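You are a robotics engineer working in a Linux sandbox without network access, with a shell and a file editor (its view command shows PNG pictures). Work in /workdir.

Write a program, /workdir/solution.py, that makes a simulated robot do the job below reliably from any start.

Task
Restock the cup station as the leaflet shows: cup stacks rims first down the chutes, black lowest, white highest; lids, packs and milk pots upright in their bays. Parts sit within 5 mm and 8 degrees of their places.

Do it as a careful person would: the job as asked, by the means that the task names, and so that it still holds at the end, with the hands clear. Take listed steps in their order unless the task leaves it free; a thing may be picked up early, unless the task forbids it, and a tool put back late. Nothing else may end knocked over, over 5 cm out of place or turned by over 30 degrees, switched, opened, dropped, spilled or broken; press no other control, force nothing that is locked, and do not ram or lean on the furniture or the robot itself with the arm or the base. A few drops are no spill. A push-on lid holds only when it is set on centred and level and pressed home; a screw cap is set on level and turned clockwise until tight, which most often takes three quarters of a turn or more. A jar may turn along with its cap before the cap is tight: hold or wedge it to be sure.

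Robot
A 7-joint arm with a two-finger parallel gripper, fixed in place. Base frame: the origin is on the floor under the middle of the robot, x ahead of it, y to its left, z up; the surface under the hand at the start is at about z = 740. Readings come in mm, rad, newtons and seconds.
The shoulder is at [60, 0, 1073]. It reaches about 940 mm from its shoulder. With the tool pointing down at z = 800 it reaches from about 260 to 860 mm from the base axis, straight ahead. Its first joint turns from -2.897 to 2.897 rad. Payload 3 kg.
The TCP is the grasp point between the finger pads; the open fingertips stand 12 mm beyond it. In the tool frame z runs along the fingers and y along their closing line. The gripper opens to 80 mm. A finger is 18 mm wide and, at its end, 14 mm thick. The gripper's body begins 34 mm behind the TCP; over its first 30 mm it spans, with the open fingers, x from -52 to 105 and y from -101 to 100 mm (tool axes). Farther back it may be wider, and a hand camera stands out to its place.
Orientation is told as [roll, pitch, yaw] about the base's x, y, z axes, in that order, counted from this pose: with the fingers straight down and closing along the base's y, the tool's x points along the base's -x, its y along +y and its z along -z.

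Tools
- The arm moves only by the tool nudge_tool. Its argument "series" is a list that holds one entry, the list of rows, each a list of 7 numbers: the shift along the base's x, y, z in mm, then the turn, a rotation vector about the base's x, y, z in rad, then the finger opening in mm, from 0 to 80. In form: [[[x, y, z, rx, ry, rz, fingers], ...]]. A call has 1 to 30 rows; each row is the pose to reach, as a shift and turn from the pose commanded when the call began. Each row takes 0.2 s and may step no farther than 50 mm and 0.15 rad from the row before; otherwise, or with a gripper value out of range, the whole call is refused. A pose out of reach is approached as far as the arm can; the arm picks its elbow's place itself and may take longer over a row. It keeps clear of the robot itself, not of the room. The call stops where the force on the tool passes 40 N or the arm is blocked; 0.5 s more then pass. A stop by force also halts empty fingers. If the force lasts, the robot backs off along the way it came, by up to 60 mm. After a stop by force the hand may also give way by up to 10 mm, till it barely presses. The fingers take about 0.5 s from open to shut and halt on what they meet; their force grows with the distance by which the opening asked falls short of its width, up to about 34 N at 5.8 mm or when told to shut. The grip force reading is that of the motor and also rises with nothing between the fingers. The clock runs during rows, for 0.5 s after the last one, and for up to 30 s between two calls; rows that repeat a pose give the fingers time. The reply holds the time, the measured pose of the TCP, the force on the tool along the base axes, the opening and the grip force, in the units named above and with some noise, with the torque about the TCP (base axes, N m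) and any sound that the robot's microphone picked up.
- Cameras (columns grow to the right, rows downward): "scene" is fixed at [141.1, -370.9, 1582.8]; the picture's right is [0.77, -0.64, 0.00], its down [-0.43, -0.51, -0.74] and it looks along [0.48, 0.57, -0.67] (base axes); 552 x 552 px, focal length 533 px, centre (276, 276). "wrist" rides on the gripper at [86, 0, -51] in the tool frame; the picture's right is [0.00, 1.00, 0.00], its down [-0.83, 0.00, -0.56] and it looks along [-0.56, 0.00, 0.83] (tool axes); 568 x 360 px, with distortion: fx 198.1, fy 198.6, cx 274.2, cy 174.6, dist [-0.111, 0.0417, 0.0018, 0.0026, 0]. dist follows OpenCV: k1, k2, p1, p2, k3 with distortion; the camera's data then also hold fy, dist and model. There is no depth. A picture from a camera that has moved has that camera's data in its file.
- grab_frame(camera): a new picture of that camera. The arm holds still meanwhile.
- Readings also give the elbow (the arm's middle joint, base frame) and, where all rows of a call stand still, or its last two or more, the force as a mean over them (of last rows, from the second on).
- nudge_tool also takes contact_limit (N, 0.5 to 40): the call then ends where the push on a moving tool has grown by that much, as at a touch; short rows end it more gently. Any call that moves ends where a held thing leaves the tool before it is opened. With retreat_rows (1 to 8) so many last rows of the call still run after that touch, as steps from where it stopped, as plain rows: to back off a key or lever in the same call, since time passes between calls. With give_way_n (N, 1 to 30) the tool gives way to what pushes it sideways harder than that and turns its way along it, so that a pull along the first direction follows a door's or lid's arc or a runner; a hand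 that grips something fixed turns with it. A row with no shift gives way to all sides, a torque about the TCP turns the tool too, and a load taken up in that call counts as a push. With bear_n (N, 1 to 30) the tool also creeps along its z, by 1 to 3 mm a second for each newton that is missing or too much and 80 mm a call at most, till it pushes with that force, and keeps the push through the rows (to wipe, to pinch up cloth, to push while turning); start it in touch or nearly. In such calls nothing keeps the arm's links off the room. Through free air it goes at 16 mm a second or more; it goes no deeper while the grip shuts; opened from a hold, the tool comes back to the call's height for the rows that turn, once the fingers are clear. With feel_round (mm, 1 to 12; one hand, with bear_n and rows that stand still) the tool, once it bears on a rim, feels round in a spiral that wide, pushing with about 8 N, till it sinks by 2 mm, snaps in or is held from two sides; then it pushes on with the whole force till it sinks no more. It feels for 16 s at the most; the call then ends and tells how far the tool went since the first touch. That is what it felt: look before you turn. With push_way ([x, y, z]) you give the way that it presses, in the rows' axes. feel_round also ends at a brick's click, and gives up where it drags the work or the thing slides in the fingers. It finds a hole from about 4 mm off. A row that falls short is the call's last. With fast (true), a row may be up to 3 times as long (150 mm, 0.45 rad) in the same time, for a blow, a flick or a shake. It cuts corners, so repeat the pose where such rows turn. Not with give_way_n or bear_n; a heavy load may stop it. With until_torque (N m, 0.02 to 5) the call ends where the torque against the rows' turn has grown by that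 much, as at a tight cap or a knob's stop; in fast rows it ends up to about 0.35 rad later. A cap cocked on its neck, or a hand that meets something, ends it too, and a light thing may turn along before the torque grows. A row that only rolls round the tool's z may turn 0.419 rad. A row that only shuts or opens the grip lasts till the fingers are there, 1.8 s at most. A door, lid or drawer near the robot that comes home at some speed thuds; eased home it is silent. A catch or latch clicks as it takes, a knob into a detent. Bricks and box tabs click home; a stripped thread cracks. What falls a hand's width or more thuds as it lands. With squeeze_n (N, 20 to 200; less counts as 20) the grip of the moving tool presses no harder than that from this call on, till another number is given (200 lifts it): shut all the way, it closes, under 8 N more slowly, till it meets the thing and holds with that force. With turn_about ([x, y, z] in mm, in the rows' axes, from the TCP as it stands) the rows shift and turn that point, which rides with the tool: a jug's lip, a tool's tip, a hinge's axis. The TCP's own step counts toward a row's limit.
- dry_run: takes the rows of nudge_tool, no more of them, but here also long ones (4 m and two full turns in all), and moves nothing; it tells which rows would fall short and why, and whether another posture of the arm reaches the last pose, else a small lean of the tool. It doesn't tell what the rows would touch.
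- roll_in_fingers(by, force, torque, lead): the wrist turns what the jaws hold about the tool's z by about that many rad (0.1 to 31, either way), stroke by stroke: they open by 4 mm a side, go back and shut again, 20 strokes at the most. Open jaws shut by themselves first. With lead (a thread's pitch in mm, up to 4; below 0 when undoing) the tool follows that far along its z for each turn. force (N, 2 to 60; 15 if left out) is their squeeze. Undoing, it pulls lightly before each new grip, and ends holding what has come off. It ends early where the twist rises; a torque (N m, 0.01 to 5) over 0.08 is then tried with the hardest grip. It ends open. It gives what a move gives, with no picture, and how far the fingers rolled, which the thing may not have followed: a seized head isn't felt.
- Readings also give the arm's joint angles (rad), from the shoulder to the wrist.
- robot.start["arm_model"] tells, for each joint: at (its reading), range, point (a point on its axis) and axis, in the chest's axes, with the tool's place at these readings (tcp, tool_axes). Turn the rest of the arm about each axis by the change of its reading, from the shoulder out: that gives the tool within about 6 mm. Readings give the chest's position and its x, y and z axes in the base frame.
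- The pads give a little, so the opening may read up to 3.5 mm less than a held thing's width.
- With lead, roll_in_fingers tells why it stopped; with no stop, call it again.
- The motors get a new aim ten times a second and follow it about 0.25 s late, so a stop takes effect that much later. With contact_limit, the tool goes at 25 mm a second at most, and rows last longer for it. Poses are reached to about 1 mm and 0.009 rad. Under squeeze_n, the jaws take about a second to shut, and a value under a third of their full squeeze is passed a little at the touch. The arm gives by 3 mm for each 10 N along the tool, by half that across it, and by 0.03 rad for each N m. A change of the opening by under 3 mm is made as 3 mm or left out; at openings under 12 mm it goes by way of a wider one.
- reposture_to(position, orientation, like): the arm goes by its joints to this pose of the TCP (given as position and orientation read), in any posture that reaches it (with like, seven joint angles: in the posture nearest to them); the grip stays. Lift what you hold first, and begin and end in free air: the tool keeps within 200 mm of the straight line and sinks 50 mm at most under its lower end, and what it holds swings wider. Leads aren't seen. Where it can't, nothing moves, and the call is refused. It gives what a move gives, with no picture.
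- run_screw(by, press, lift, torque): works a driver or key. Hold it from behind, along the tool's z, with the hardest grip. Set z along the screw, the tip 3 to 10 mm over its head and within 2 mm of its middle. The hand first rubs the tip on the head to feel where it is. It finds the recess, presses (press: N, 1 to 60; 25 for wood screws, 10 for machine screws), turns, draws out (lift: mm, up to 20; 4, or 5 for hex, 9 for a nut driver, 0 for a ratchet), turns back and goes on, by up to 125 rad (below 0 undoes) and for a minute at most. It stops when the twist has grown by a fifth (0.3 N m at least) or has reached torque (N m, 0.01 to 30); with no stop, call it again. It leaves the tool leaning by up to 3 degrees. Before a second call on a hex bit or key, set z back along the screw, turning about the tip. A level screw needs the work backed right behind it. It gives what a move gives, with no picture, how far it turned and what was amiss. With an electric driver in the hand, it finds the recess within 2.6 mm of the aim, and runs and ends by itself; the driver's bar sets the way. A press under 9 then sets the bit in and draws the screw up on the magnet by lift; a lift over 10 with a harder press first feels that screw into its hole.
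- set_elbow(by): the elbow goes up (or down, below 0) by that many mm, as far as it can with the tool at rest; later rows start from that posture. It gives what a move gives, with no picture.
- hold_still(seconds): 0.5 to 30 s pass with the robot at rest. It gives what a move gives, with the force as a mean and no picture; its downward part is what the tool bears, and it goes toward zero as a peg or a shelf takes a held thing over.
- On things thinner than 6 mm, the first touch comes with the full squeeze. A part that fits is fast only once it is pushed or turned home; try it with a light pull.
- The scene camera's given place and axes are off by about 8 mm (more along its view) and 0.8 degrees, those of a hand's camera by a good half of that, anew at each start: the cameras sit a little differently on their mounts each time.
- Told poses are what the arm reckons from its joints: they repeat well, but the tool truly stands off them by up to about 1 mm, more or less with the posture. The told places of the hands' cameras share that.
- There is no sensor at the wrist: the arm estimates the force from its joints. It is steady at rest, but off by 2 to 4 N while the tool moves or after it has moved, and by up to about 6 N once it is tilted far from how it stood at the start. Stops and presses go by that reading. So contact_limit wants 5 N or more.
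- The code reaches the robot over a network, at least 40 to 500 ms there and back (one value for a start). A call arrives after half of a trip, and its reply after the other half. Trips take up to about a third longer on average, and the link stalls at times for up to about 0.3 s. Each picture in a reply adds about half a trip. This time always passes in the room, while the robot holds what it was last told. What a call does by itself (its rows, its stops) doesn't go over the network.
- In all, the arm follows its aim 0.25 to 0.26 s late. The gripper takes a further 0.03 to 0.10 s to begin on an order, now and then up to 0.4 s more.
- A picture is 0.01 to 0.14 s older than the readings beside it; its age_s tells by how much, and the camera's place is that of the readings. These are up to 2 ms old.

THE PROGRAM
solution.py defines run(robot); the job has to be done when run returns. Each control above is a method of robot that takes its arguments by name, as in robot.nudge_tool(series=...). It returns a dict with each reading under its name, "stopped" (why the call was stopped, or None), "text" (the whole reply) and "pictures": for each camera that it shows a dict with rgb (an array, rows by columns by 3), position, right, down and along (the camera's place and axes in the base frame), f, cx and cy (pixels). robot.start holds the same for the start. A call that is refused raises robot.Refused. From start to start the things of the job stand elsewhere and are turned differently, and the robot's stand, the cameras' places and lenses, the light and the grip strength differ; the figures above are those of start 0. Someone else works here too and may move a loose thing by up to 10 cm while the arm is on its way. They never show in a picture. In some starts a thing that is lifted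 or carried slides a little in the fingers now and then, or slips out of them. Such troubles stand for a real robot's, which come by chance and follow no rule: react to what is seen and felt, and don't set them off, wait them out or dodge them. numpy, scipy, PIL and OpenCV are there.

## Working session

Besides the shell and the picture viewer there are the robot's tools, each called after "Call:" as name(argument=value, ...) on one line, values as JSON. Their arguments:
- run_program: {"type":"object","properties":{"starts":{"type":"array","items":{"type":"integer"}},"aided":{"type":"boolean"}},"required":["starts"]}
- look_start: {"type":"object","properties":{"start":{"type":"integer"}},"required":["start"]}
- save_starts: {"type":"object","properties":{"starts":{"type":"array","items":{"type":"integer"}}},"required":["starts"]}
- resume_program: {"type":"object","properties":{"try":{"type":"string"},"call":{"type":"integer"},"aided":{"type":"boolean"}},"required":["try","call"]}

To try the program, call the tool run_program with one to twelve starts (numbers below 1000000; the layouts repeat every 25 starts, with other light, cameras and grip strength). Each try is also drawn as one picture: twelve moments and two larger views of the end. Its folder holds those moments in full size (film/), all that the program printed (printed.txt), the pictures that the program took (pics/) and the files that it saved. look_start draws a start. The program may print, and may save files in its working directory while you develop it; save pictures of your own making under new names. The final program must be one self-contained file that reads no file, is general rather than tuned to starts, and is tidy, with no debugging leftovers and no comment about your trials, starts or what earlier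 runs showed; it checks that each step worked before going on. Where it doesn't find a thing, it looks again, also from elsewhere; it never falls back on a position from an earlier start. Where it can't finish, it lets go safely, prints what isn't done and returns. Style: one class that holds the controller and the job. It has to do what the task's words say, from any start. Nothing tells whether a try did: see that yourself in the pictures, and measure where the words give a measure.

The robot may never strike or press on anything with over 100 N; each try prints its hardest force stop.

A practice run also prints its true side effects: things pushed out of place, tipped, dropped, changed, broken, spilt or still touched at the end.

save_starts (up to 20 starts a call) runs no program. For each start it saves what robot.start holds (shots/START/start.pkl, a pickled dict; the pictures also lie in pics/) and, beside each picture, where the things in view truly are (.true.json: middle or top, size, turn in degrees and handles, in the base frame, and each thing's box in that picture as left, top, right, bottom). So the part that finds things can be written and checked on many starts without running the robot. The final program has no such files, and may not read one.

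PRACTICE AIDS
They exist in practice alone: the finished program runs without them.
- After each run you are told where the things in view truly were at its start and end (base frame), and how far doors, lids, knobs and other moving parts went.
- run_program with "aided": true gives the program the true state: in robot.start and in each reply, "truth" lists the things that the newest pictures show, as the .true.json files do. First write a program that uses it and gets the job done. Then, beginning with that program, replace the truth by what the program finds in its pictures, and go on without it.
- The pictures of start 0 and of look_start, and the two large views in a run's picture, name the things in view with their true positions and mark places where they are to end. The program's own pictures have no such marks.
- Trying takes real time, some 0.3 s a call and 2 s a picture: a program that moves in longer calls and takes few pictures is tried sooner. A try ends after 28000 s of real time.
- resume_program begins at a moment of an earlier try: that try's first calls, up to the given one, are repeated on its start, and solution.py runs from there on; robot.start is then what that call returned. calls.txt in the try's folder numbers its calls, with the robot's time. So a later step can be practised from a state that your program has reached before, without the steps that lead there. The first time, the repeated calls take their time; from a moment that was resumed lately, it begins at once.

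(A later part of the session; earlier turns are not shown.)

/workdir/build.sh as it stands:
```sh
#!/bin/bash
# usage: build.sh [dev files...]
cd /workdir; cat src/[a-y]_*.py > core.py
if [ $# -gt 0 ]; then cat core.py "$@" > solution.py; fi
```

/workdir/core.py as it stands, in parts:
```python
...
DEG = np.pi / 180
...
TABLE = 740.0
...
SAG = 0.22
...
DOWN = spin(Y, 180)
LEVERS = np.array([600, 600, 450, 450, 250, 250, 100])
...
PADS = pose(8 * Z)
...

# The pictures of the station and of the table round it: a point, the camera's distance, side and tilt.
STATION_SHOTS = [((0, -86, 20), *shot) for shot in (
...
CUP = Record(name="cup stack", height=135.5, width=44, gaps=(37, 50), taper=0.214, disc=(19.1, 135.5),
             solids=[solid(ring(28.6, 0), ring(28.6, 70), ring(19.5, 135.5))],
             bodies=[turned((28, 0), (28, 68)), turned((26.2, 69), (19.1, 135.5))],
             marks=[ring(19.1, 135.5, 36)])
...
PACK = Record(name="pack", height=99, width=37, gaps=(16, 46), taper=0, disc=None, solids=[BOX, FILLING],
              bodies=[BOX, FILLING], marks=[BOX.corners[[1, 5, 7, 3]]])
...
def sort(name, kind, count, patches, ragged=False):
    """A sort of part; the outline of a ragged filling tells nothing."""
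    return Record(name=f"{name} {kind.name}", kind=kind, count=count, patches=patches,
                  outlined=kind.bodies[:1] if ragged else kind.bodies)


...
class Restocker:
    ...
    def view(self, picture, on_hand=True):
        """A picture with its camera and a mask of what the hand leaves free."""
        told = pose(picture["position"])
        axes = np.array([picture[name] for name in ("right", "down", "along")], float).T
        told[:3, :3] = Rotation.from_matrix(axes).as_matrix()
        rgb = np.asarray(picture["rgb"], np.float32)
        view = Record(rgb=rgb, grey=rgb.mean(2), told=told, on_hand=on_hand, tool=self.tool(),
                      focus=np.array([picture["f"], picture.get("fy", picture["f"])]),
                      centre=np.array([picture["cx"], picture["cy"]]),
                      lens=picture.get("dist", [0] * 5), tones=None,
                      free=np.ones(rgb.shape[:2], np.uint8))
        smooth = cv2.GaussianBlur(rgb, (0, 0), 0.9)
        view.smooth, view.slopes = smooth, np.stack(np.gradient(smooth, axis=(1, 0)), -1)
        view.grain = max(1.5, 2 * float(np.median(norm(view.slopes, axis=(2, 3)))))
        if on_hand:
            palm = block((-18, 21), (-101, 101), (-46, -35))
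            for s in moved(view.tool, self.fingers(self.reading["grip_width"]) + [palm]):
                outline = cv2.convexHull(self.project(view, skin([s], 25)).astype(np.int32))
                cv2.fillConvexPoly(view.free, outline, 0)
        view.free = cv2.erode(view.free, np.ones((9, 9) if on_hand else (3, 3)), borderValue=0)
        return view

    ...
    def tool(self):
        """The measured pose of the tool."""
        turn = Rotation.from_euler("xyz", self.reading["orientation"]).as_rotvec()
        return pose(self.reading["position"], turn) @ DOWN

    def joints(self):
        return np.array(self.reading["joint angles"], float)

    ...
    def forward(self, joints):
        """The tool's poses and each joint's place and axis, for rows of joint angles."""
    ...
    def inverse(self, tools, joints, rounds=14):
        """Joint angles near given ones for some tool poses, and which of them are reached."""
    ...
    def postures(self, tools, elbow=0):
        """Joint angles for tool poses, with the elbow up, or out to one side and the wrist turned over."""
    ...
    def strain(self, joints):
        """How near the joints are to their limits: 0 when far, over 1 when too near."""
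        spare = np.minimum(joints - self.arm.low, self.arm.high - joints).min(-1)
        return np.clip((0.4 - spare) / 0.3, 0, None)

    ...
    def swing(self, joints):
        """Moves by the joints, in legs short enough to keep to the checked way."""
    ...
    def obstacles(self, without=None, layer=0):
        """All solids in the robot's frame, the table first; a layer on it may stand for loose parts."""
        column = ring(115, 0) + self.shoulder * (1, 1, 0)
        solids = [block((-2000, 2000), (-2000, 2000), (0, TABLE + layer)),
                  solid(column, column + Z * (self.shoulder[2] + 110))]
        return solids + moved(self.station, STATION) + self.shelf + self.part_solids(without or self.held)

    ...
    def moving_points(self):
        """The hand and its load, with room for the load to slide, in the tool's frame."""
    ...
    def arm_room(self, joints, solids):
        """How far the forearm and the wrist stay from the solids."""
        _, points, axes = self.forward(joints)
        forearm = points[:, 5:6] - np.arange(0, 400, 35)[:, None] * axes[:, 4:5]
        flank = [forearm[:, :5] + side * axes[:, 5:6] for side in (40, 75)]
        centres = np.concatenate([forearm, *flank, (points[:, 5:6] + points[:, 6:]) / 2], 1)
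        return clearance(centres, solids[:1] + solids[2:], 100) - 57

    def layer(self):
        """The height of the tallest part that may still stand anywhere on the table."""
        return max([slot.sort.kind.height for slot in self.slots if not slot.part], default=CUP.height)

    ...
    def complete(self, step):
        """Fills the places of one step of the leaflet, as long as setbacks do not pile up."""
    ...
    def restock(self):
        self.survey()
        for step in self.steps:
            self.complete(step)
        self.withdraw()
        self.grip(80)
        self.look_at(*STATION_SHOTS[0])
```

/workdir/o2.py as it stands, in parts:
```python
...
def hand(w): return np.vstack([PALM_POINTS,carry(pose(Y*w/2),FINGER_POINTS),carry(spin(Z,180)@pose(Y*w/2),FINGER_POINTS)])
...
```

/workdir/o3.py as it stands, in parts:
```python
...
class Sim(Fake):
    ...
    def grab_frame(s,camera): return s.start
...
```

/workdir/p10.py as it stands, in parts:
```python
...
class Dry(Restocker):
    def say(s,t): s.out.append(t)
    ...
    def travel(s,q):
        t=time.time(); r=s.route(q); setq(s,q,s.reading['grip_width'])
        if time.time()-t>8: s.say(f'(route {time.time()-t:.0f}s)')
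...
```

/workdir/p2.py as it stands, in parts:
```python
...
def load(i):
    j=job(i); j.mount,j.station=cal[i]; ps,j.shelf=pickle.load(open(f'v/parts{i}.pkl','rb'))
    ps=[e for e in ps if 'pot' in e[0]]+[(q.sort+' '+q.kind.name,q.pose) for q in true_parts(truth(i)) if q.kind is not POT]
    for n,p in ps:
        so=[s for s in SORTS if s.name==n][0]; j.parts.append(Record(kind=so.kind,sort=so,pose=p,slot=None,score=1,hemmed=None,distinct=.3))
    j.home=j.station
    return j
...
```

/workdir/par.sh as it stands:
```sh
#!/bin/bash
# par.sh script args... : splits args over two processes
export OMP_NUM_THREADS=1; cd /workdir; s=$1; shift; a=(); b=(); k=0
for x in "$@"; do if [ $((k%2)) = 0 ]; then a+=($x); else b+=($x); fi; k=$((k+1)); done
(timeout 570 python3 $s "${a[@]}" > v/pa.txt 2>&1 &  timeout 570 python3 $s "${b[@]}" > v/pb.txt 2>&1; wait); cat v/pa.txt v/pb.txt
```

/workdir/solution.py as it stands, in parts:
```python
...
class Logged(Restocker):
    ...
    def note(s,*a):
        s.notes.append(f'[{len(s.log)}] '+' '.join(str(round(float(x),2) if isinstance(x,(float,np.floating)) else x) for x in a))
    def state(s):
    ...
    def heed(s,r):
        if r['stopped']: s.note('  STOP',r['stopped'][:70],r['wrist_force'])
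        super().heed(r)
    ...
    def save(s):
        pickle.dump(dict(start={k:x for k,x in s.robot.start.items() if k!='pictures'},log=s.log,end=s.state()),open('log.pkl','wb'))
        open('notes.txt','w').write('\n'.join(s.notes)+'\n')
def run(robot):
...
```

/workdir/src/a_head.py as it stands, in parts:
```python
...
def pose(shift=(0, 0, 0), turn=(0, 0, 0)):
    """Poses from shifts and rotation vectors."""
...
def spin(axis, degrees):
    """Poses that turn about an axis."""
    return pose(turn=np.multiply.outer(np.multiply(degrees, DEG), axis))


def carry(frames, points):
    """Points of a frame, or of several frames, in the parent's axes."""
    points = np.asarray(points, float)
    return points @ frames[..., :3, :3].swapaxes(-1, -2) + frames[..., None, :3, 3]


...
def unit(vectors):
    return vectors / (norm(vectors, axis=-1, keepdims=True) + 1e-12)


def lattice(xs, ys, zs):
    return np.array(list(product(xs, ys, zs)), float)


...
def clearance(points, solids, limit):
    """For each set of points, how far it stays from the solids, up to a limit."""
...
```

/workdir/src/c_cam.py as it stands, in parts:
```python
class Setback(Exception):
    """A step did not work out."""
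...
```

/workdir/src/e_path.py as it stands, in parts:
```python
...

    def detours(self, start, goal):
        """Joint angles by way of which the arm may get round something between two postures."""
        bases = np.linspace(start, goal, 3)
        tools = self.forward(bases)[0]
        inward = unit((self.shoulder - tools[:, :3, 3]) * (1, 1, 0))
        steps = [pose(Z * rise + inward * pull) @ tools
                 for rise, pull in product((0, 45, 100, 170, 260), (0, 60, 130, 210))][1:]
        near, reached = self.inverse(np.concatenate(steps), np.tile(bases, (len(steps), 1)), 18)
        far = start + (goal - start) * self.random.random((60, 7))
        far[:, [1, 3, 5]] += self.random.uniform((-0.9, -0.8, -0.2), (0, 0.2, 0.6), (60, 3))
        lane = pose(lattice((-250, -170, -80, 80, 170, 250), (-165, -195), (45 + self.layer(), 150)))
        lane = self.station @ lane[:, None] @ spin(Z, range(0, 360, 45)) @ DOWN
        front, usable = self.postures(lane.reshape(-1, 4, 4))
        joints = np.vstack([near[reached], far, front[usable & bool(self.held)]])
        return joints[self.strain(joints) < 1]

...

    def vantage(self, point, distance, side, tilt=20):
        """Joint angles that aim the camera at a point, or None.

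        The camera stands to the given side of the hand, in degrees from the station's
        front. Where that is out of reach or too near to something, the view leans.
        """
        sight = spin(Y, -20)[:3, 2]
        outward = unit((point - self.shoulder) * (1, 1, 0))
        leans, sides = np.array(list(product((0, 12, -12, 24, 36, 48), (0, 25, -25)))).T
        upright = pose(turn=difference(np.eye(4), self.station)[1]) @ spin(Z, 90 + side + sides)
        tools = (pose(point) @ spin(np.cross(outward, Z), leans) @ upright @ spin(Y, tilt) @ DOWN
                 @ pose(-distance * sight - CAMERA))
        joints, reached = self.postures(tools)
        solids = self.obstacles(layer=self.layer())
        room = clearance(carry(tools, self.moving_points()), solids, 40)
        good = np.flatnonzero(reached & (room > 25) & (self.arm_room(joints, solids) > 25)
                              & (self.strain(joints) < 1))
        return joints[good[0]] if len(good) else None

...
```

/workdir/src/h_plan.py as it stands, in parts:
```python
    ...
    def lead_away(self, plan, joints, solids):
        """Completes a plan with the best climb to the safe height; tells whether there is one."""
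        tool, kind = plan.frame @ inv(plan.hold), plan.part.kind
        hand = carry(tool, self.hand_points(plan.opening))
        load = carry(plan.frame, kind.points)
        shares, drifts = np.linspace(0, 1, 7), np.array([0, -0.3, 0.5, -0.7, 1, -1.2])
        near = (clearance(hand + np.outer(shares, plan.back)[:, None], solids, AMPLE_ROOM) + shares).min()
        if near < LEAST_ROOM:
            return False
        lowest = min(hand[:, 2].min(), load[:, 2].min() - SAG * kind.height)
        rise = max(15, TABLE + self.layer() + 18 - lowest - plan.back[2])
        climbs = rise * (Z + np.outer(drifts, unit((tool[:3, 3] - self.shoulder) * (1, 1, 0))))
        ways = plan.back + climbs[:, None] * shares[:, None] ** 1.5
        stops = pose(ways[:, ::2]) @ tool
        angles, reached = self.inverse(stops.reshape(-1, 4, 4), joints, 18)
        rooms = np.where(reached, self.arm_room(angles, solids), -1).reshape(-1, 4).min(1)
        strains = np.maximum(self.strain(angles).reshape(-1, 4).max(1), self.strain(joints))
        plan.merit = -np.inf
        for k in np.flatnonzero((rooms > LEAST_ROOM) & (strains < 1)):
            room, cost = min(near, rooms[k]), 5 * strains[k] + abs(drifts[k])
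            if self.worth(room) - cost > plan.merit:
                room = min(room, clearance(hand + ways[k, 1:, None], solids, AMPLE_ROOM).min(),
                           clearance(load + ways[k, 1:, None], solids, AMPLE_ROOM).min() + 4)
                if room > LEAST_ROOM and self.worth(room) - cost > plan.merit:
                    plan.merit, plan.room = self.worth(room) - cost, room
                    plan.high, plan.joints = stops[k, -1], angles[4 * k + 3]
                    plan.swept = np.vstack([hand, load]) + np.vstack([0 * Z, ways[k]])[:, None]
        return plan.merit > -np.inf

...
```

```bash
cd /workdir && cat > ed.py <<'E'
def sub(f,a,b,n=1):
    f='/workdir/'+f; s=open(f).read(); assert a in s,(f,a); open(f,'w').write(s.replace(a,b,n))
E
python3 - <<'E'
from ed import *
sub('src/h_plan.py','''        lowest = min(hand[:, 2].min(), load[:, 2].min() - SAG * kind.height)
        rise = max(15, TABLE + self.layer() + 18 - lowest - plan.back[2])
''','''        sunk = load - SAG * kind.height * plan.frame[:3, 2]
        lowest = min(hand[:, 2].min(), sunk[:, 2].min())
        rises = max(15, TABLE + self.layer() + 18 - lowest - plan.back[2]) + np.arange(0, 100, 15)
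        rise = rises[clearance(sunk + plan.back + np.outer(rises, Z)[:, None], solids, 8).argmax()]
''')
E
./build.sh; ./par.sh p10.py $(seq 1 24)
```

```text
1 17s 0 1 2 3 4 5 6 7 8 9 10 RESCUE suP[277,-71] r12 lv74 sk-90 le45 ro0 ->suP[340,30] r12 !!no free way for the arm !!no free way for the arm !!no free way for the arm !!no free way for the arm
3 17s 0 1 2 3 4 5 6 7 8 RESCUE coP[257,107] r12 lv74 sk15 le45 ro-0 ->coP[440,120] r12 9 10 !!no free way for the arm !!no free way for the arm !!no free way for the arm !!no free way for the arm
5 22s 0 1 2 3 4 5 RESCUE stP[256,61] r12 lv74 sk-90 le-25 ro0 ->stP[420,-60] r12 6 RESCUE stP[273,149] r12 lv74 sk-90 le25 ro0 ->stP[320,120] r12 7 8 9 10 !!no free way for the arm !!no free way for the arm !!no free way for the arm !!no free way for the arm
7 21s 0 1 2 3 4 5 SLIDE [-60.   0.] True 0.0 RESCUE stP[175,144] r12 lv74 sk180 le0 ro22 ->stP[420,120] r12 SLIDE [0. 0.] True 0.0 6 7 8 pickcoP[273,178] r3 9 10 !!no free way for the arm !!no free way for the arm !!no free way for the arm !!no free way for the arm
9 23s RESCUE suP[144,152] r5 lv90 sk75 le-12 ro-22 ->suP[480,-24] r12 0 1 2 RESCUE blC[-270,80] r12 lv110 sk-24 le-25 ro0 ->blC[-480,-114] r12 3 pickbrC[-371,93] r4 4 5 6 7 8 9 10 !!no free way for the arm !!no free way for the arm !!no free way for the arm !!no free way for the arm
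11 13s 0 1 2 3 4 5 6 RESCUE stP[330,223] r11 lv90 sk90 le-50 ro0 ->stP[-340,-96] r12 !!no free way for the arm !!no free way for the arm !!no free way for the arm !!no free way for the arm
13 18s 0 1 2 3 4 5 6 7 8 9 10 !!no free way for the arm !!no free way for the arm !!no free way for the arm !!no free way for the arm
15 15s 0 1 2 3 4 5 6 7 8 9 10 !!no free way for the arm !!no free way for the arm !!no free way for the arm !!no free way for the arm
17 23s 0 1 2 3 4 5 6 7 RESCUE coP[434,186] r12 lv74 sk90 le-25 ro0 ->coP[460,102] r12 8 RESCUE coP[282,181] r12 lv74 sk165 le0 ro0 ->coP[340,120] r12 9 10 !!no free way for the arm !!no free way for the arm !!no free way for the arm !!no free way for the arm
19 17s 0 1 2 3 4 5 6 7 8 RESCUE coP[300,197] r12 lv90 sk90 le-25 ro0 ->coP[340,-78] r12 9 10 RESCUE suP[411,193] r12 lv74 sk15 le53 ro0 ->suP[400,-150] r12 !!no free way for the arm !!no free way for the arm !!no free way for the arm !!no free way for the arm
21 18s 0 1 2 3 4 5 6 7 8 9 10 picksuP[273,129] r2 !!no free way for the arm !!no free way for the arm !!no free way for the arm !!no free way for the arm
23 19s 0 1 2 3 4 5 6 7 8 9 10 !!no free way for the arm !!no free way for the arm !!no free way for the arm !!no free way for the arm
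2 24s 0 1 2 3 4 5 6 7 8 9 10 !!no free way for the arm !!no free way for the arm !!no free way for the arm !!no free way for the arm
4 19s 0 1 2 3 4 5 SLIDE [-130.    0.] True 0.0 RESCUE suP[189,146] r3 lv90 sk180 le0 ro0 ->suP[250,12] r12 SLIDE [0. 0.] True 0.0 6 7 8 RESCUE coP[248,132] r12 lv74 sk75 le12 ro12 ->coP[340,120] r12 9 10 RESCUE suP[250,12] r12 lv74 sk-90 le-25 ro0 ->suP[400,48] r12 !!no free way for the arm !!no free way for the arm !!no free way for the arm !!no free way for the arm
6 25s 0 1 2 3 4 5 6 7 8 RESCUE coP[221,150] r7 lv90 sk30 le-12 ro0 ->coP[-340,-132] r12 9 RESCUE suP[257,266] r9 lv74 sk0 le-12 ro-22 ->suP[340,120] r12 10 RESCUE suP[324,269] r12 lv74 sk75 le-37 ro0 ->suP[340,120] r12 !!no free way for the arm !!no free way for the arm !!no free way for the arm !!no free way for the arm
8 32s 0 1 2 3 4 5 RESCUE stP[220,158] r3 lv74 sk90 le0 ro0 ->stP[-340,-6] r12 SLIDE [-60.   0.] True 0.0 RESCUE suP[273,258] r5 lv90 sk-135 le0 ro-22 ->suP[-460,-150] r12 SLIDE [0. 0.] True 0.0 6 RESCUE stP[269,73] r12 lv74 sk90 le-12 ro0 ->stP[-340,-24] r12 !!no free way for the arm !!no free way for the arm !!no free way for the arm 7 8 9 10 !!no free way for the arm
10 20s 0 1 2 3 4 5 SLIDE [-100.    0.] True 0.0 RESCUE stP[161,153] r11 lv90 sk90 le0 ro0 ->stP[-440,-150] r12 SLIDE [0. 0.] True 0.0 6 7 8 RESCUE coP[258,-71] r12 lv74 sk-90 le-12 ro0 ->coP[320,66] r12 9 10 !!no free way for the arm !!no free way for the arm !!no free way for the arm !!no free way for the arm
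12 20s 0 1 2 3 4 5 6 7 8 9 10 RESCUE suP[389,258] r12 lv74 sk180 le53 ro0 ->suP[480,-150] r12 !!no free way for the arm !!no free way for the arm !!no free way for the arm !!no free way for the arm
14 20s RESCUE brC[-422,208] r12 lv122 sk-96 le45 ro0 ->brC[-440,120] r12 0 1 2 3 4 5 6 7 8 RESCUE coP[206,-200] r12 lv74 sk90 le37 ro12 ->coP[460,30] r12 9 10 !!no free way for the arm !!no free way for the arm !!no free way for the arm !!no free way for the arm
16 18s 0 1 2 3 4 5 6 7 8 9 10 RESCUE suP[455,166] r12 lv74 sk90 le25 ro-0 ->suP[440,84] r12 !!no free way for the arm !!no free way for the arm !!no free way for the arm !!no free way for the arm
18 18s 0 1 2 3 4 5 6 7 8 9 10 picksuP[-4,156] r3 !!no free way for the arm !!no free way for the arm !!no free way for the arm !!no free way for the arm
20 22s RESCUE blC[-281,196] r11 lv122 sk-72 le37 ro-0 0 1 2 3 4 5 6 7 8 9 10 !!no free way for the arm !!no free way for the arm !!no free way for the arm !!no free way for the arm
22 19s 0 1 2 3 4 5 6 7 8 9 10 !!no free way for the arm !!no free way for the arm !!no free way for the arm !!no free way for the arm
24 25s RESCUE suP[176,177] r5 lv90 sk180 le0 ro-22 ->suP[340,-132] r12 0 1 2 3 4 5 6 7 8 RESCUE coP[424,147] r12 lv74 sk90 le12 ro0 ->coP[-340,-96] r12 9 10 !!no free way for the arm !!no free way for the arm !!no free way for the arm !!no free way for the arm
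```

```bash
cd /workdir && cat > p11.py <<'E'
from p10 import *
class D(Dry):
    def route(s,goal):
        try: return super().route(goal)
        except Setback:
            st=np.array([s.joints(),goal]); T=s.forward(st)[0]; S=s.obstacles(layer=s.layer()); P=s.moving_points()
            print('held',bool(s.held),'layer',s.layer(),'q',st,'\npos',carry(inv(s.station),T[:,:3,3]),'\nz axis',T[:,:3,2]@s.station[:3,:3],'room',clearance(carry(T,P),S,20),s.arm_room(st,S))
            for k,x in enumerate(S):
                c=clearance(carry(T,P),[x],20)
                if c.min()<15: print(k,c,carry(inv(s.station),x.corners).mean(0))
            raise RuntimeError
for i in map(int,sys.argv[1:]):
    j=load(i); j.__class__=D; j.out=[]; j.n=0; j.robot.Refused=KeyError
    try:
        for st in j.steps: j.complete(st)
    except RuntimeError: pass
    print(j.out)
E
./par.sh p11.py 13 11
```

```text
held True layer 99 q [[ 0.31  0.6   0.    1.48  0.18  1.13 -2.01]
 [ 0.78  0.35 -0.02  1.89 -0.22  0.9   1.66]] 
pos [[278.02  33.91 220.66]
 [ 15.96  36.7  220.66]] 
z axis [[-0.17  0.03 -0.98]
 [ 0.17  0.   -0.98]] room [18.    8.95] [43. 43.]
40 [20.    9.33] [-17.35  36.7   81.  ]
41 [20.    8.95] [-17.35  36.7  130.5 ]
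44 [20.    9.33] [52.05 36.7  81.  ]
45 [20.    8.95] [ 52.05  36.7  130.5 ]
['0', '1', '2', '3', '4', '5', '6', '7', '8', '9', '10']
held True layer 99 q [[ 1.32  0.15 -0.    2.18  0.    0.81 -1.12]
 [ 0.78  0.32 -0.    1.94  0.    0.88 -1.6 ]] 
pos [[-340.    -96.    220.78]
 [ -52.05   36.7   220.78]] 
z axis [[-0. -0. -1.]
 [-0.  0. -1.]] room [18.    8.95] [43. 43.]
36 [20.    9.33] [-86.75  36.7   81.  ]
37 [20.    8.95] [-86.75  36.7  130.5 ]
['0', '1', '2', '3', '4', '5', '6', 'RESCUE stP[330,223] r11 lv90 sk90 le-50 ro0', '->stP[-340,-96] r12']
```

```bash
cd /workdir && python3 - <<'E'
from ed import *
sub('src/h_plan.py','''        sunk = load - SAG * kind.height * plan.frame[:3, 2]
        lowest = min(hand[:, 2].min(), sunk[:, 2].min())
        rises = max(15, TABLE + self.layer() + 18 - lowest - plan.back[2]) + np.arange(0, 100, 15)
        rise = rises[clearance(sunk + plan.back + np.outer(rises, Z)[:, None], solids, 8).argmax()]
''','''        sunk = load - SAG * kind.height * plan.frame[:3, 2]
        lowest = min(hand[:, 2].min(), sunk[:, 2].min())
        rises = max(15, TABLE + self.layer() + 18 - lowest - plan.back[2]) + np.arange(0, 100, 15)
        free = clearance(sunk + plan.back + np.outer(rises, Z)[:, None], solids, 15 if kind is PACK else 2)
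        rise = rises[free.argmax()]
''')
E
./build.sh; ./par.sh p10.py $(seq 1 24)
```

```text
1 22s 0 1 2 3 4 5 6 7 8 9 10 RESCUE suP[277,-71] r12 lv74 sk-90 le45 ro0 ->suP[340,30] r12 11 12 13 14 15 16 17 18
3 21s 0 1 2 3 4 5 6 7 8 RESCUE coP[257,107] r12 lv74 sk15 le45 ro-0 ->coP[440,120] r12 9 10 11 12 13 14 15 16 17 18
5 26s 0 1 2 3 4 5 RESCUE stP[256,61] r12 lv74 sk-90 le-25 ro0 ->stP[420,-60] r12 6 RESCUE stP[273,149] r12 lv74 sk-90 le25 ro0 ->stP[320,120] r12 7 8 9 10 11 12 13 14 15 16 17 18
7 23s 0 1 2 3 4 5 SLIDE [-60.   0.] True 0.0 RESCUE stP[175,144] r12 lv74 sk180 le0 ro22 ->stP[420,120] r12 SLIDE [0. 0.] True 0.0 6 7 8 pickcoP[273,178] r3 9 10 11 12 13 14 15 16 17 18
9 25s RESCUE suP[144,152] r5 lv90 sk75 le-12 ro-22 ->suP[480,-24] r12 0 1 2 RESCUE blC[-270,80] r12 lv110 sk-24 le-25 ro0 ->blC[-480,-114] r12 3 pickbrC[-371,93] r4 4 5 6 7 8 9 10 11 12 13 !!no free way for the arm !!no free way for the arm !!no free way for the arm !!no free way for the arm
11 19s 0 1 2 3 4 5 6 RESCUE stP[330,223] r11 lv90 sk90 le-50 ro0 ->stP[-340,-96] r12 7 8 9 10 11 12 13 14 15 16 17 18
13 17s 0 1 2 3 4 5 6 7 8 9 10 11 12 13 14 15 16 17 18
15 18s 0 1 2 3 4 5 6 7 8 9 10 11 12 13 14 15 16 17 18
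17 20s 0 1 2 3 4 5 6 7 RESCUE coP[434,186] r12 lv74 sk90 le-25 ro0 ->coP[460,102] r12 8 RESCUE coP[282,181] r12 lv74 sk165 le0 ro0 ->coP[340,120] r12 9 10 11 12 13 14 15 16 17 18
19 17s 0 1 2 3 4 5 6 7 8 RESCUE coP[300,197] r12 lv90 sk90 le-25 ro0 ->coP[340,-78] r12 9 10 RESCUE suP[411,193] r12 lv74 sk15 le53 ro0 ->suP[400,-150] r12 11 12 13 14 15 16 17 18
21 23s 0 1 2 3 4 5 6 7 8 9 10 picksuP[273,129] r2 11 12 13 14 15 16 17 18
23 25s 0 1 2 3 4 5 6 7 8 9 10 11 12(r3) 13 14 15 16 17 18
2 22s 0 1 2 3 4 5 6 7 8 9 10 11 12 !!no free way for the arm !!no free way for the arm !!no free way for the arm !!no free way for the arm
4 20s 0 1 2 3 4 5 SLIDE [-130.    0.] True 0.0 RESCUE suP[189,146] r3 lv90 sk180 le0 ro0 ->suP[250,12] r12 SLIDE [0. 0.] True 0.0 6 7 8 RESCUE coP[248,132] r12 lv74 sk75 le12 ro12 ->coP[340,120] r12 9 10 RESCUE suP[250,12] r12 lv74 sk-90 le-25 ro0 ->suP[400,48] r12 11 12 13 14 15 16 17 18
6 24s 0 1 2 3 4 5 6 7 8 RESCUE coP[221,150] r7 lv90 sk30 le-12 ro0 ->coP[-340,-132] r12 9 RESCUE suP[257,266] r9 lv74 sk0 le-12 ro-22 ->suP[340,120] r12 10 RESCUE suP[324,269] r12 lv74 sk75 le-37 ro0 ->suP[340,120] r12 11 12 13 14 15 16 17 18
8 38s 0 1 2 3 4 5 RESCUE stP[220,158] r3 lv74 sk90 le0 ro0 ->stP[-340,-6] r12 SLIDE [-60.   0.] True 0.0 RESCUE suP[273,258] r5 lv90 sk-135 le0 ro-22 ->suP[-460,-150] r12 SLIDE [0. 0.] True 0.0 6 RESCUE stP[269,73] r12 lv74 sk90 le-12 ro0 ->stP[-340,-24] r12 7 8 9 10 11 12 13 14 15 16 17 18
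10 27s 0 1 2 3 4 5 SLIDE [-100.    0.] True 0.0 RESCUE stP[161,153] r11 lv90 sk90 le0 ro0 ->stP[-440,-150] r12 SLIDE [0. 0.] True 0.0 6 7 8 RESCUE coP[258,-71] r12 lv74 sk-90 le-12 ro0 ->coP[320,66] r12 9 10 11 12 13 14 15 16 17 !!no free way for the arm !!no free way for the arm !!no free way for the arm 18
12 23s 0 1 2 3 4 5 6 7 8 9 10 RESCUE suP[389,258] r12 lv74 sk180 le53 ro0 ->suP[480,-150] r12 11 12 13 14 15 16 17 18
14 26s RESCUE brC[-422,208] r12 lv122 sk-96 le45 ro0 ->brC[-440,120] r12 0 1 2 3 4 5 6 7 8 RESCUE coP[206,-200] r12 lv74 sk90 le37 ro12 ->coP[460,30] r12 9 10 11 12 13 14 15 16 17 18
16 19s 0 1 2 3 4 5 6 7 8 9 10 RESCUE suP[455,166] r12 lv74 sk90 le25 ro-0 ->suP[440,84] r12 11 12 13 14 15 16 17 18
18 26s 0 1 2 3 4 5 6 7 8 9 10 picksuP[-4,156] r3 11 12 13 !!no free way for the arm !!no free way for the arm 14 15 16 17 18
20 23s RESCUE blC[-281,196] r11 lv122 sk-72 le37 ro-0 0 1 2 3 4 5 6 7 8 9 10 11 12 13 14 15 16 17 pickmiP[174,-154] r4 18
22 21s 0 1 2 3 4 5 6 7 8 9 10 11 12 13 14 15 16 17 18
24 24s RESCUE suP[176,177] r5 lv90 sk180 le0 ro-22 ->suP[340,-132] r12 0 1 2 3 4 5 6 7 8 RESCUE coP[424,147] r12 lv74 sk90 le12 ro0 ->coP[-340,-96] r12 9 10 11 12 13 14 15 16 17 18
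```

```bash
cd /workdir && ./par.sh p11.py 2 9 10 18 | cut -c1-200
```

```text
held True layer 45.5 q [[-2.41  0.35  0.93  2.79 -2.29 -0.32 -2.55]
 [-0.36  0.06 -0.02  2.66 -1.72  0.62 -0.74]] 
pos [[ 194.54 -171.7   115.44]
 [  60.37  -34.16  127.56]] 
z axis [[-0.42  0.27 -0.87]
 [ 0.36  0.61 -0.71]] room [18.    5.39] [43. 43.]
8 [20.    5.68] [-0.   36.75 38.25]
43 [20.    7.18] [52.05 36.7  81.  ]
44 [20.  13.3] [ 52.05  36.7  130.5 ]
45 [20.    5.39] [86.75 36.7  81.  ]
46 [20.  14.8] [ 86.75  36.7  130.5 ]
['0', '1', '2', '3', '4', '5', '6', '7', '8', '9', '10', '11', '12']
held False layer 26 q [[ 0.47  0.25 -0.    2.49 -0.    0.4   1.19]
 [ 0.2   0.02  0.11  2.86  1.38  0.08 -1.69]] 
pos [[ -24.95  -85.9    90.  ]
 [ 151.55 -169.61   95.73]] 
z axis [[ 0.    0.   -1.  ]
 [-0.15  0.21 -0.97]] room [18.39 18.08] [43. 43.]
['0', '1', '2', '3', '4', '5', 'SLIDE [-100.    0.] True 0.0', 'RESCUE stP[161,153] r11 lv90 sk90 le0 ro0', '->stP[-440,-150] r12', 'SLIDE [0. 0.] True 0.0', '6', '7', '8', 'RESCUE coP[258,-71] r12 lv
held False layer 45.5 q [[ 0.36 -0.03 -0.02  2.79 -1.85  0.59 -0.68]
 [-0.39  0.13  0.    2.56  0.71  0.55 -2.14]] 
pos [[ 60.37 -34.16 127.56]
 [297.45   3.02 116.03]] 
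z axis [[ 0.36  0.61 -0.71]
 [-0.31  0.15 -0.94]] room [17.13 20.  ] [43. 43.]
['RESCUE suP[144,152] r5 lv90 sk75 le-12 ro-22', '->suP[480,-24] r12', '0', '1', '2', 'RESCUE blC[-270,80] r12 lv110 sk-24 le-25 ro0', '->blC[-480,-114] r12', '3', 'pickbrC[-371,93] r4', '4', '5', '6'
held False layer 45.5 q [[ 0.37 -0.03 -0.02  2.78 -1.83  0.6  -0.68]
 [-0.36  0.05 -0.    2.66  0.7   0.56 -2.24]] 
pos [[ 60.37 -34.16 127.56]
 [272.64 -27.6  116.03]] 
z axis [[ 0.36  0.61 -0.71]
 [-0.33  0.1  -0.94]] room [17.13 20.  ] [43. 43.]
['0', '1', '2', '3', '4', '5', '6', '7', '8', '9', '10', 'picksuP[-4,156] r3', '11', '12', '13']
```

```bash
cd /workdir && python3 - <<'E'
from ed import *
s=open('src/e_path.py').read()
a=s.index('    def detours('); b=s.index('    def vantage(')
s=s[:a]+'''    def detours(self, start, goal, count):
        """Joint angles by way of which the arm may get round something between two postures."""
        bases = np.linspace(start, goal, 3)
        tools = self.forward(bases)[0]
        inward = unit((self.shoulder - tools[:, :3, 3]) * (1, 1, 0))
        steps = [pose(Z * rise + inward * pull) @ tools
                 for rise, pull in product((0, 45, 100, 170, 260), (0, 60, 130, 210, -70))][1:]
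        near, reached = self.inverse(np.concatenate(steps), np.tile(bases, (len(steps), 1)), 18)
        far = start + (goal - start) * self.random.random((count, 7))
        far[:, [1, 3, 5]] += self.random.uniform((-0.9, -1.2, -0.2), (0.2, 0.2, 0.6), (count, 3))
        lane = pose(lattice((-250, -170, -80, 80, 170, 250), (-165, -195), (45 + self.layer(), 150)))
        lane = self.station @ lane[:, None] @ spin(Z, range(0, 360, 45)) @ DOWN
        front, usable = self.postures(lane.reshape(-1, 4, 4))
        joints = np.vstack([near[reached], far, front[usable & bool(self.held)]])
        return joints[self.strain(joints) < 1]

    def route(self, goal, margin, count):
        """The stops of a short way to some joint angles that is clear and keeps a load low, or None."""
        stops, points = np.array([self.joints(), goal]), self.moving_points()
        solids = self.obstacles(layer=self.layer())

        def room(joints, points):
            tools = self.forward(joints)[0]
            return np.minimum(clearance(carry(tools, points), solids, 20), self.arm_room(joints, solids))

        ends, spare = self.forward(stops)[0][:, :3, 3], room(stops, points)

        def clear(joints, points):
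            away = norm(self.forward(joints)[0][:, None, :3, 3] - ends, axis=2)
            return room(joints, points) >= np.minimum(margin, (spare - 2 + away * margin / 180).min(1))

        def passable(first, last):
            way = np.linspace(first, last, int(norm((last - first) * LEVERS) / 15) + 2)
            return clear(way[::3], points[::8]).all() and clear(way, points).all()

        if passable(*stops):
            return [goal]
        detours = self.detours(*stops, count)
        stops = np.vstack([stops, detours[clear(detours, points)]])
        _, depth, height = carry(inv(self.station), self.forward(stops)[0][:, :3, 3]).T
        fall = (height + 6 * np.maximum(-200 - depth, 0)) * bool(self.held)
        costs = norm((stops[:, None] - stops) * LEVERS, axis=2) * (1 + (fall[:, None] + fall) / 200) + 80
        checked = set()
        while (before := dijkstra(costs, indices=1, return_predecessors=True)[1])[0] >= 0:
            chain = [0]
            while chain[-1] != 1:
                chain.append(before[chain[-1]])
            for leg in zip(chain, chain[1:]):
                if leg not in checked and not passable(*stops[list(leg)]):
                    costs[leg] = costs[leg[::-1]] = 0
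                    break
                checked.add(leg)
            else:
                return list(stops[chain[1:]])
        return None

    def find_route(self, goal):
        for margin, count in ((18, 60), (12, 120), (7, 200)):
            if stops := self.route(goal, margin, count):
                return stops
        raise Setback("no free way for the arm")

    def travel(self, goal):
        for joints in self.find_route(goal):
            self.swing(joints)

'''+s[b:]
open('src/e_path.py','w').write(s)
sub('p10.py','r=s.route(q);','r=s.find_route(q); z=carry(inv(s.station),s.forward(np.array(r))[0][:,:3,3]); s.held and z[:,2].max()>(350 if s.held.kind is CUP else 290 if s.held.kind is PACK else 170) and s.say(f"(z{z[:,2].max():.0f})");')
sub('p11.py','def route(s,goal)','def find_route(s,goal)'); sub('p11.py','super().route','super().find_route')
E
./build.sh; ./par.sh p10.py $(seq 1 24) | sed 's/RESCUE [^>]*>[^ ]* r12/R/g'
```

```text
1 24s 0 1 (z356) 2 (z458) 3 (z356) 4 (z371) 5 (z367) 6 (z350) 7 (z390) 8 (z325) 9 (z403) 10 R (z350) 11 12 (z227) 13 (z286) 14 15 16 17 (z260) 18
3 23s 0 1 2 3 4 5 (z321) 6 7 (z394) 8 R (z296) 9 (z328) 10 (z350) 11 (z365) 12 (z215) 13 (z213) 14 15 16 17 18
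5 27s 0 1 2 (z388) 3 4 (z396) 5 R (z327) 6 R (z356) 7 (z320) 8 (z316) 9 (z436) 10 (z293) 11 (z291) 12 (z298) 13 14 15 16 17 18
7 24s 0 1 (z370) 2 (z356) 3 4 (z409) 5 SLIDE [-60.   0.] True 0.0 R SLIDE [0. 0.] True 0.0 (z320) 6 (z307) 7 (z441) 8 pickcoP[273,178] r3 (z305) 9 (z403) 10 (z321) 11 (z364) 12 13 (z217) 14 15 16 17 18
9 32s R 0 1 (z359) 2 R (z402) 3 pickbrC[-371,93] r4 4 5 6 (z366) 7 8 (z301) 9 (z306) 10 (z371) 11 (z360) 12 (z289) 13 (z370) 14 15 16 17 18
11 17s 0 1 (z370) 2 (z399) 3 4 (z412) 5 (z343) 6 R (z420) 7 (z413) 8 9 (z382) 10 (z362) 11 12 13 14 15 16 17 18
13 16s (z357) 0 1 (z370) 2 3 (z380) 4 (z416) 5 (z389) 6 (z363) 7 (z325) 8 (z330) 9 10 (z403) 11 (z254) 12 13 14 15 16 17 18
15 19s 0 1 (z362) 2 (z413) 3 4 (z415) 5 (z315) 6 (z293) 7 (z385) 8 (z298) 9 10 (z292) 11 (z321) 12 (z179) 13 14 15 16 17 18
17 21s 0 1 (z363) 2 3 4 (z370) 5 (z329) 6 7 R (z321) 8 R (z307) 9 (z355) 10 (z394) 11 12 13 14 15 16 17 18
19 19s (z354) 0 1 (z357) 2 3 4 (z424) 5 (z335) 6 (z336) 7 (z449) 8 R (z374) 9 10 R (z420) 11 12 13 14 15 16 17 18
21 26s 0 1 (z370) 2 (z415) 3 (z371) 4 (z358) 5 6 (z362) 7 (z357) 8 (z329) 9 (z398) 10 picksuP[273,129] r2 (z363) 11 (z369) 12 (z222) 13 (z281) 14 15 16 17 (z270) 18
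23 27s 0 1 (z370) 2 (z397) 3 4 (z396) 5 (z321) 6 (z322) 7 (z382) 8 (z351) 9 (z340) 10 (z321) 11 (z354) 12(r3) (z356) 13 (z290) 14 15 16 17 (z370) 18
2 38s 0 1 (z370) 2 (z354) 3 4 (z401) 5 6 7 (z320) 8 (z301) 9 (z358) 10 (z381) 11 (z344) 12 (z173) 13 (z279) 14 15 16 17 18
4 21s 0 1 (z362) 2 3 4 (z400) 5 SLIDE [-130.    0.] True 0.0 R SLIDE [0. 0.] True 0.0 6 (z358) 7 (z357) 8 R 9 (z372) 10 R (z350) 11 12 13 14 15 16 17 18
6 24s 0 1 (z366) 2 (z491) 3 4 (z370) 5 (z324) 6 7 8 R 9 R 10 R 11 12 13 14 15 16 17 18
8 35s 0 1 (z370) 2 3 4 (z406) 5 R SLIDE [-60.   0.] True 0.0 R SLIDE [0. 0.] True 0.0 (z370) 6 R (z382) 7 (z400) 8 9 (z299) 10 (z350) 11 (z173) 12 13 14 15 16 17 18
10 22s 0 1 (z361) 2 3 (z375) 4 (z397) 5 SLIDE [-100.    0.] True 0.0 R SLIDE [0. 0.] True 0.0 (z391) 6 7 (z362) 8 R (z349) 9 (z326) 10 (z302) 11 12 (z292) 13 14 15 16 17 18
12 22s 0 1 (z360) 2 (z400) 3 (z413) 4 (z421) 5 (z391) 6 (z361) 7 (z365) 8 9 (z341) 10 R (z360) 11 (z410) 12 13 14 15 16 17 18
14 28s R 0 1 (z370) 2 3 4 5 (z319) 6 (z450) 7 (z387) 8 R (z295) 9 (z305) 10 (z350) 11 (z365) 12 (z348) 13 (z326) 14 15 16 17 (z288) 18
16 22s (z370) 0 1 2 (z376) 3 (z385) 4 (z420) 5 (z325) 6 (z386) 7 (z324) 8 (z293) 9 (z422) 10 R (z322) 11 (z338) 12 13 14 15 16 17 18
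18 31s 0 1 (z370) 2 (z354) 3 4 (z365) 5 (z325) 6 (z420) 7 (z320) 8 (z320) 9 (z331) 10 picksuP[-4,156] r3 (z292) 11 (z286) 12 (z291) 13 (z365) 14 (z253) 15 16 17 (z248) 18
20 23s RESCUE blC[-281,196] r11 lv122 sk-72 le37 ro-0 0 1 (z370) 2 (z399) 3 4 (z400) 5 (z321) 6 (z399) 7 (z432) 8 (z297) 9 (z355) 10 (z449) 11 12 13 14 15 16 17 pickmiP[174,-154] r4 18
22 22s 0 1 (z356) 2 (z356) 3 4 5 6 (z369) 7 (z330) 8 (z323) 9 10 (z293) 11 (z257) 12 (z315) 13 14 15 16 (z259) 17 18
24 24s R 0 1 (z360) 2 3 4 (z419) 5 6 (z292) 7 (z321) 8 R (z294) 9 (z351) 10 (z309) 11 12 13 14 15 16 17 18
```

```bash
cd /workdir && cat > build.sh <<'E'
#!/bin/bash
# usage: build.sh [dev files...]
cd /workdir; cat src/[a-y]_*.py > core.py
if [ $# -gt 0 ]; then cat core.py "$@" > solution.py; fi
E
cat > devbase.py <<'E'


import pickle, time, sys, traceback
np.set_printoptions(precision=1,suppress=True,linewidth=200)
def err(A,B):
    D=inv(A)@B; return np.r_[D[:3,3],Rotation.from_matrix(D[:3,:3]).as_rotvec()/DEG]
class Logged(Restocker):
    def __init__(s,robot):
        s.log=[]; s.notes=[]; s.t0=time.time(); super().__init__(robot)
    def note(s,*a):
        s.notes.append(f'[{len(s.log)}] '+' '.join(str(round(float(x),2) if isinstance(x,(float,np.floating)) else x) for x in a))
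    def at(s,p): return carry(inv(s.station),[p[:3,3]])[0].round()
    def state(s):
        return dict(mount=s.mount,station=s.station,home=s.home,shelf=s.shelf,lost=[(p.sort.name,p.pose) for p in s.lost],parts=[(p.sort.name,p.pose,[k for k,q in enumerate(s.slots) if q is p.slot],p.hold if p is s.held else None) for p in s.parts])
    def look(s):
        if s.held: s.held.pose=s.tool()@s.held.hold
        r=s.robot.grab_frame(camera="wrist"); p=r['pictures']['wrist']; v=s.view(p); v.truth=r.get('truth'); v.n=len(s.log)
        f=sys._getframe(1); names=[]
        while f and len(names)<4: names.append(f.f_code.co_name); f=f.f_back
        s.log.append(dict(tag=' '.join(names),picture={k:x for k,x in p.items() if k!='rgb'},reading={k:x for k,x in s.reading.items() if k not in('pictures','truth')},truth=r.get('truth'),state=s.state()))
        return v
    def sight_load(s,view,*a,**k):
        q=super().sight_load(view,*a,**k); p=s.held
        s.note('  load',q,err(PADS,p.hold@inv(p.nominal)@PADS),s.reading['grip_width']); return q
    def fit_station(s,views):
        f,q=super().fit_station(views); s.note('  stat',q,err(s.station,f)[[0,1,2,5]]); return f,q
    def presence(s,part,view):
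        q=super().presence(part,view)
        if q<0.4: s.note('  faint',part.sort.name,s.at(part.pose),q)
        return q
    def heed(s,r):
        if r['stopped']: s.note('  STOP',r['stopped'][:70],r['wrist_force'],s.at(pose(r['position'])))
        super().heed(r)
    def grip(s,o):
        w=super().grip(o)
        if o==0: s.note('  width',w)
        return w
    def take(s,plan):
        part=plan.part; part.nominal=plan.hold; g=inv(plan.hold)@PADS@inv(DOWN); a=Rotation.from_matrix(g[:3,:3]).as_euler('ZYX',degrees=True)
        s.note('TAKE' if s.errand else 'RESCUE',part.sort.name,s.at(part.pose),'room',plan.room,'level',g[2,3],'skew/lean/roll',a,'q',plan.joints)
        return super().take(plan)
    def put(s,slot,plan):
        s.note('PUT',[k for k,q in enumerate(s.slots) if q is slot],'room',plan.room,'q',plan.joints); return super().put(slot,plan)
    def set_down(s):
        p=s.held; s.note('SET DOWN'); super().set_down(); s.note('  at',s.at(p.pose))
    def slide_station(s,goal):
        s.note('SLIDE',err(s.home,goal)); super().slide_station(goal)
    def find_parts(s,views):
        old=list(s.parts); super().find_parts(views)
        s.note('FOUND',len(s.parts),[(p.sort.name,s.at(p.pose).tolist(),round(p.score,2),round(p.pose[2,2],1)) for p in s.parts if not any(p is o for o in old)] if old else min(p.score for p in s.parts))
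    def report(s,t):
        s.note('SETBACK',t); print(f'[{len(s.log)}]',str(t)[:70],end='; ')
    def save(s):
        pickle.dump(dict(start={k:x for k,x in s.robot.start.items() if k!='pictures'},log=s.log,end=s.state()),open('log.pkl','wb'))
        open('notes.txt','w').write('\n'.join(s.notes)+'\n')
Job=Logged
def run(robot):
    j=Job(robot)
    try: j.restock()
    except Exception as e: j.note('ERR',traceback.format_exc()); print('ERR',repr(e))
    j.save(); print('filled',sum(bool(x.part) for x in j.slots),round(time.time()-j.t0),j.reading['clock'])
E
./build.sh devbase.py; python3 -c "import solution"
```

```text
(no output)
```

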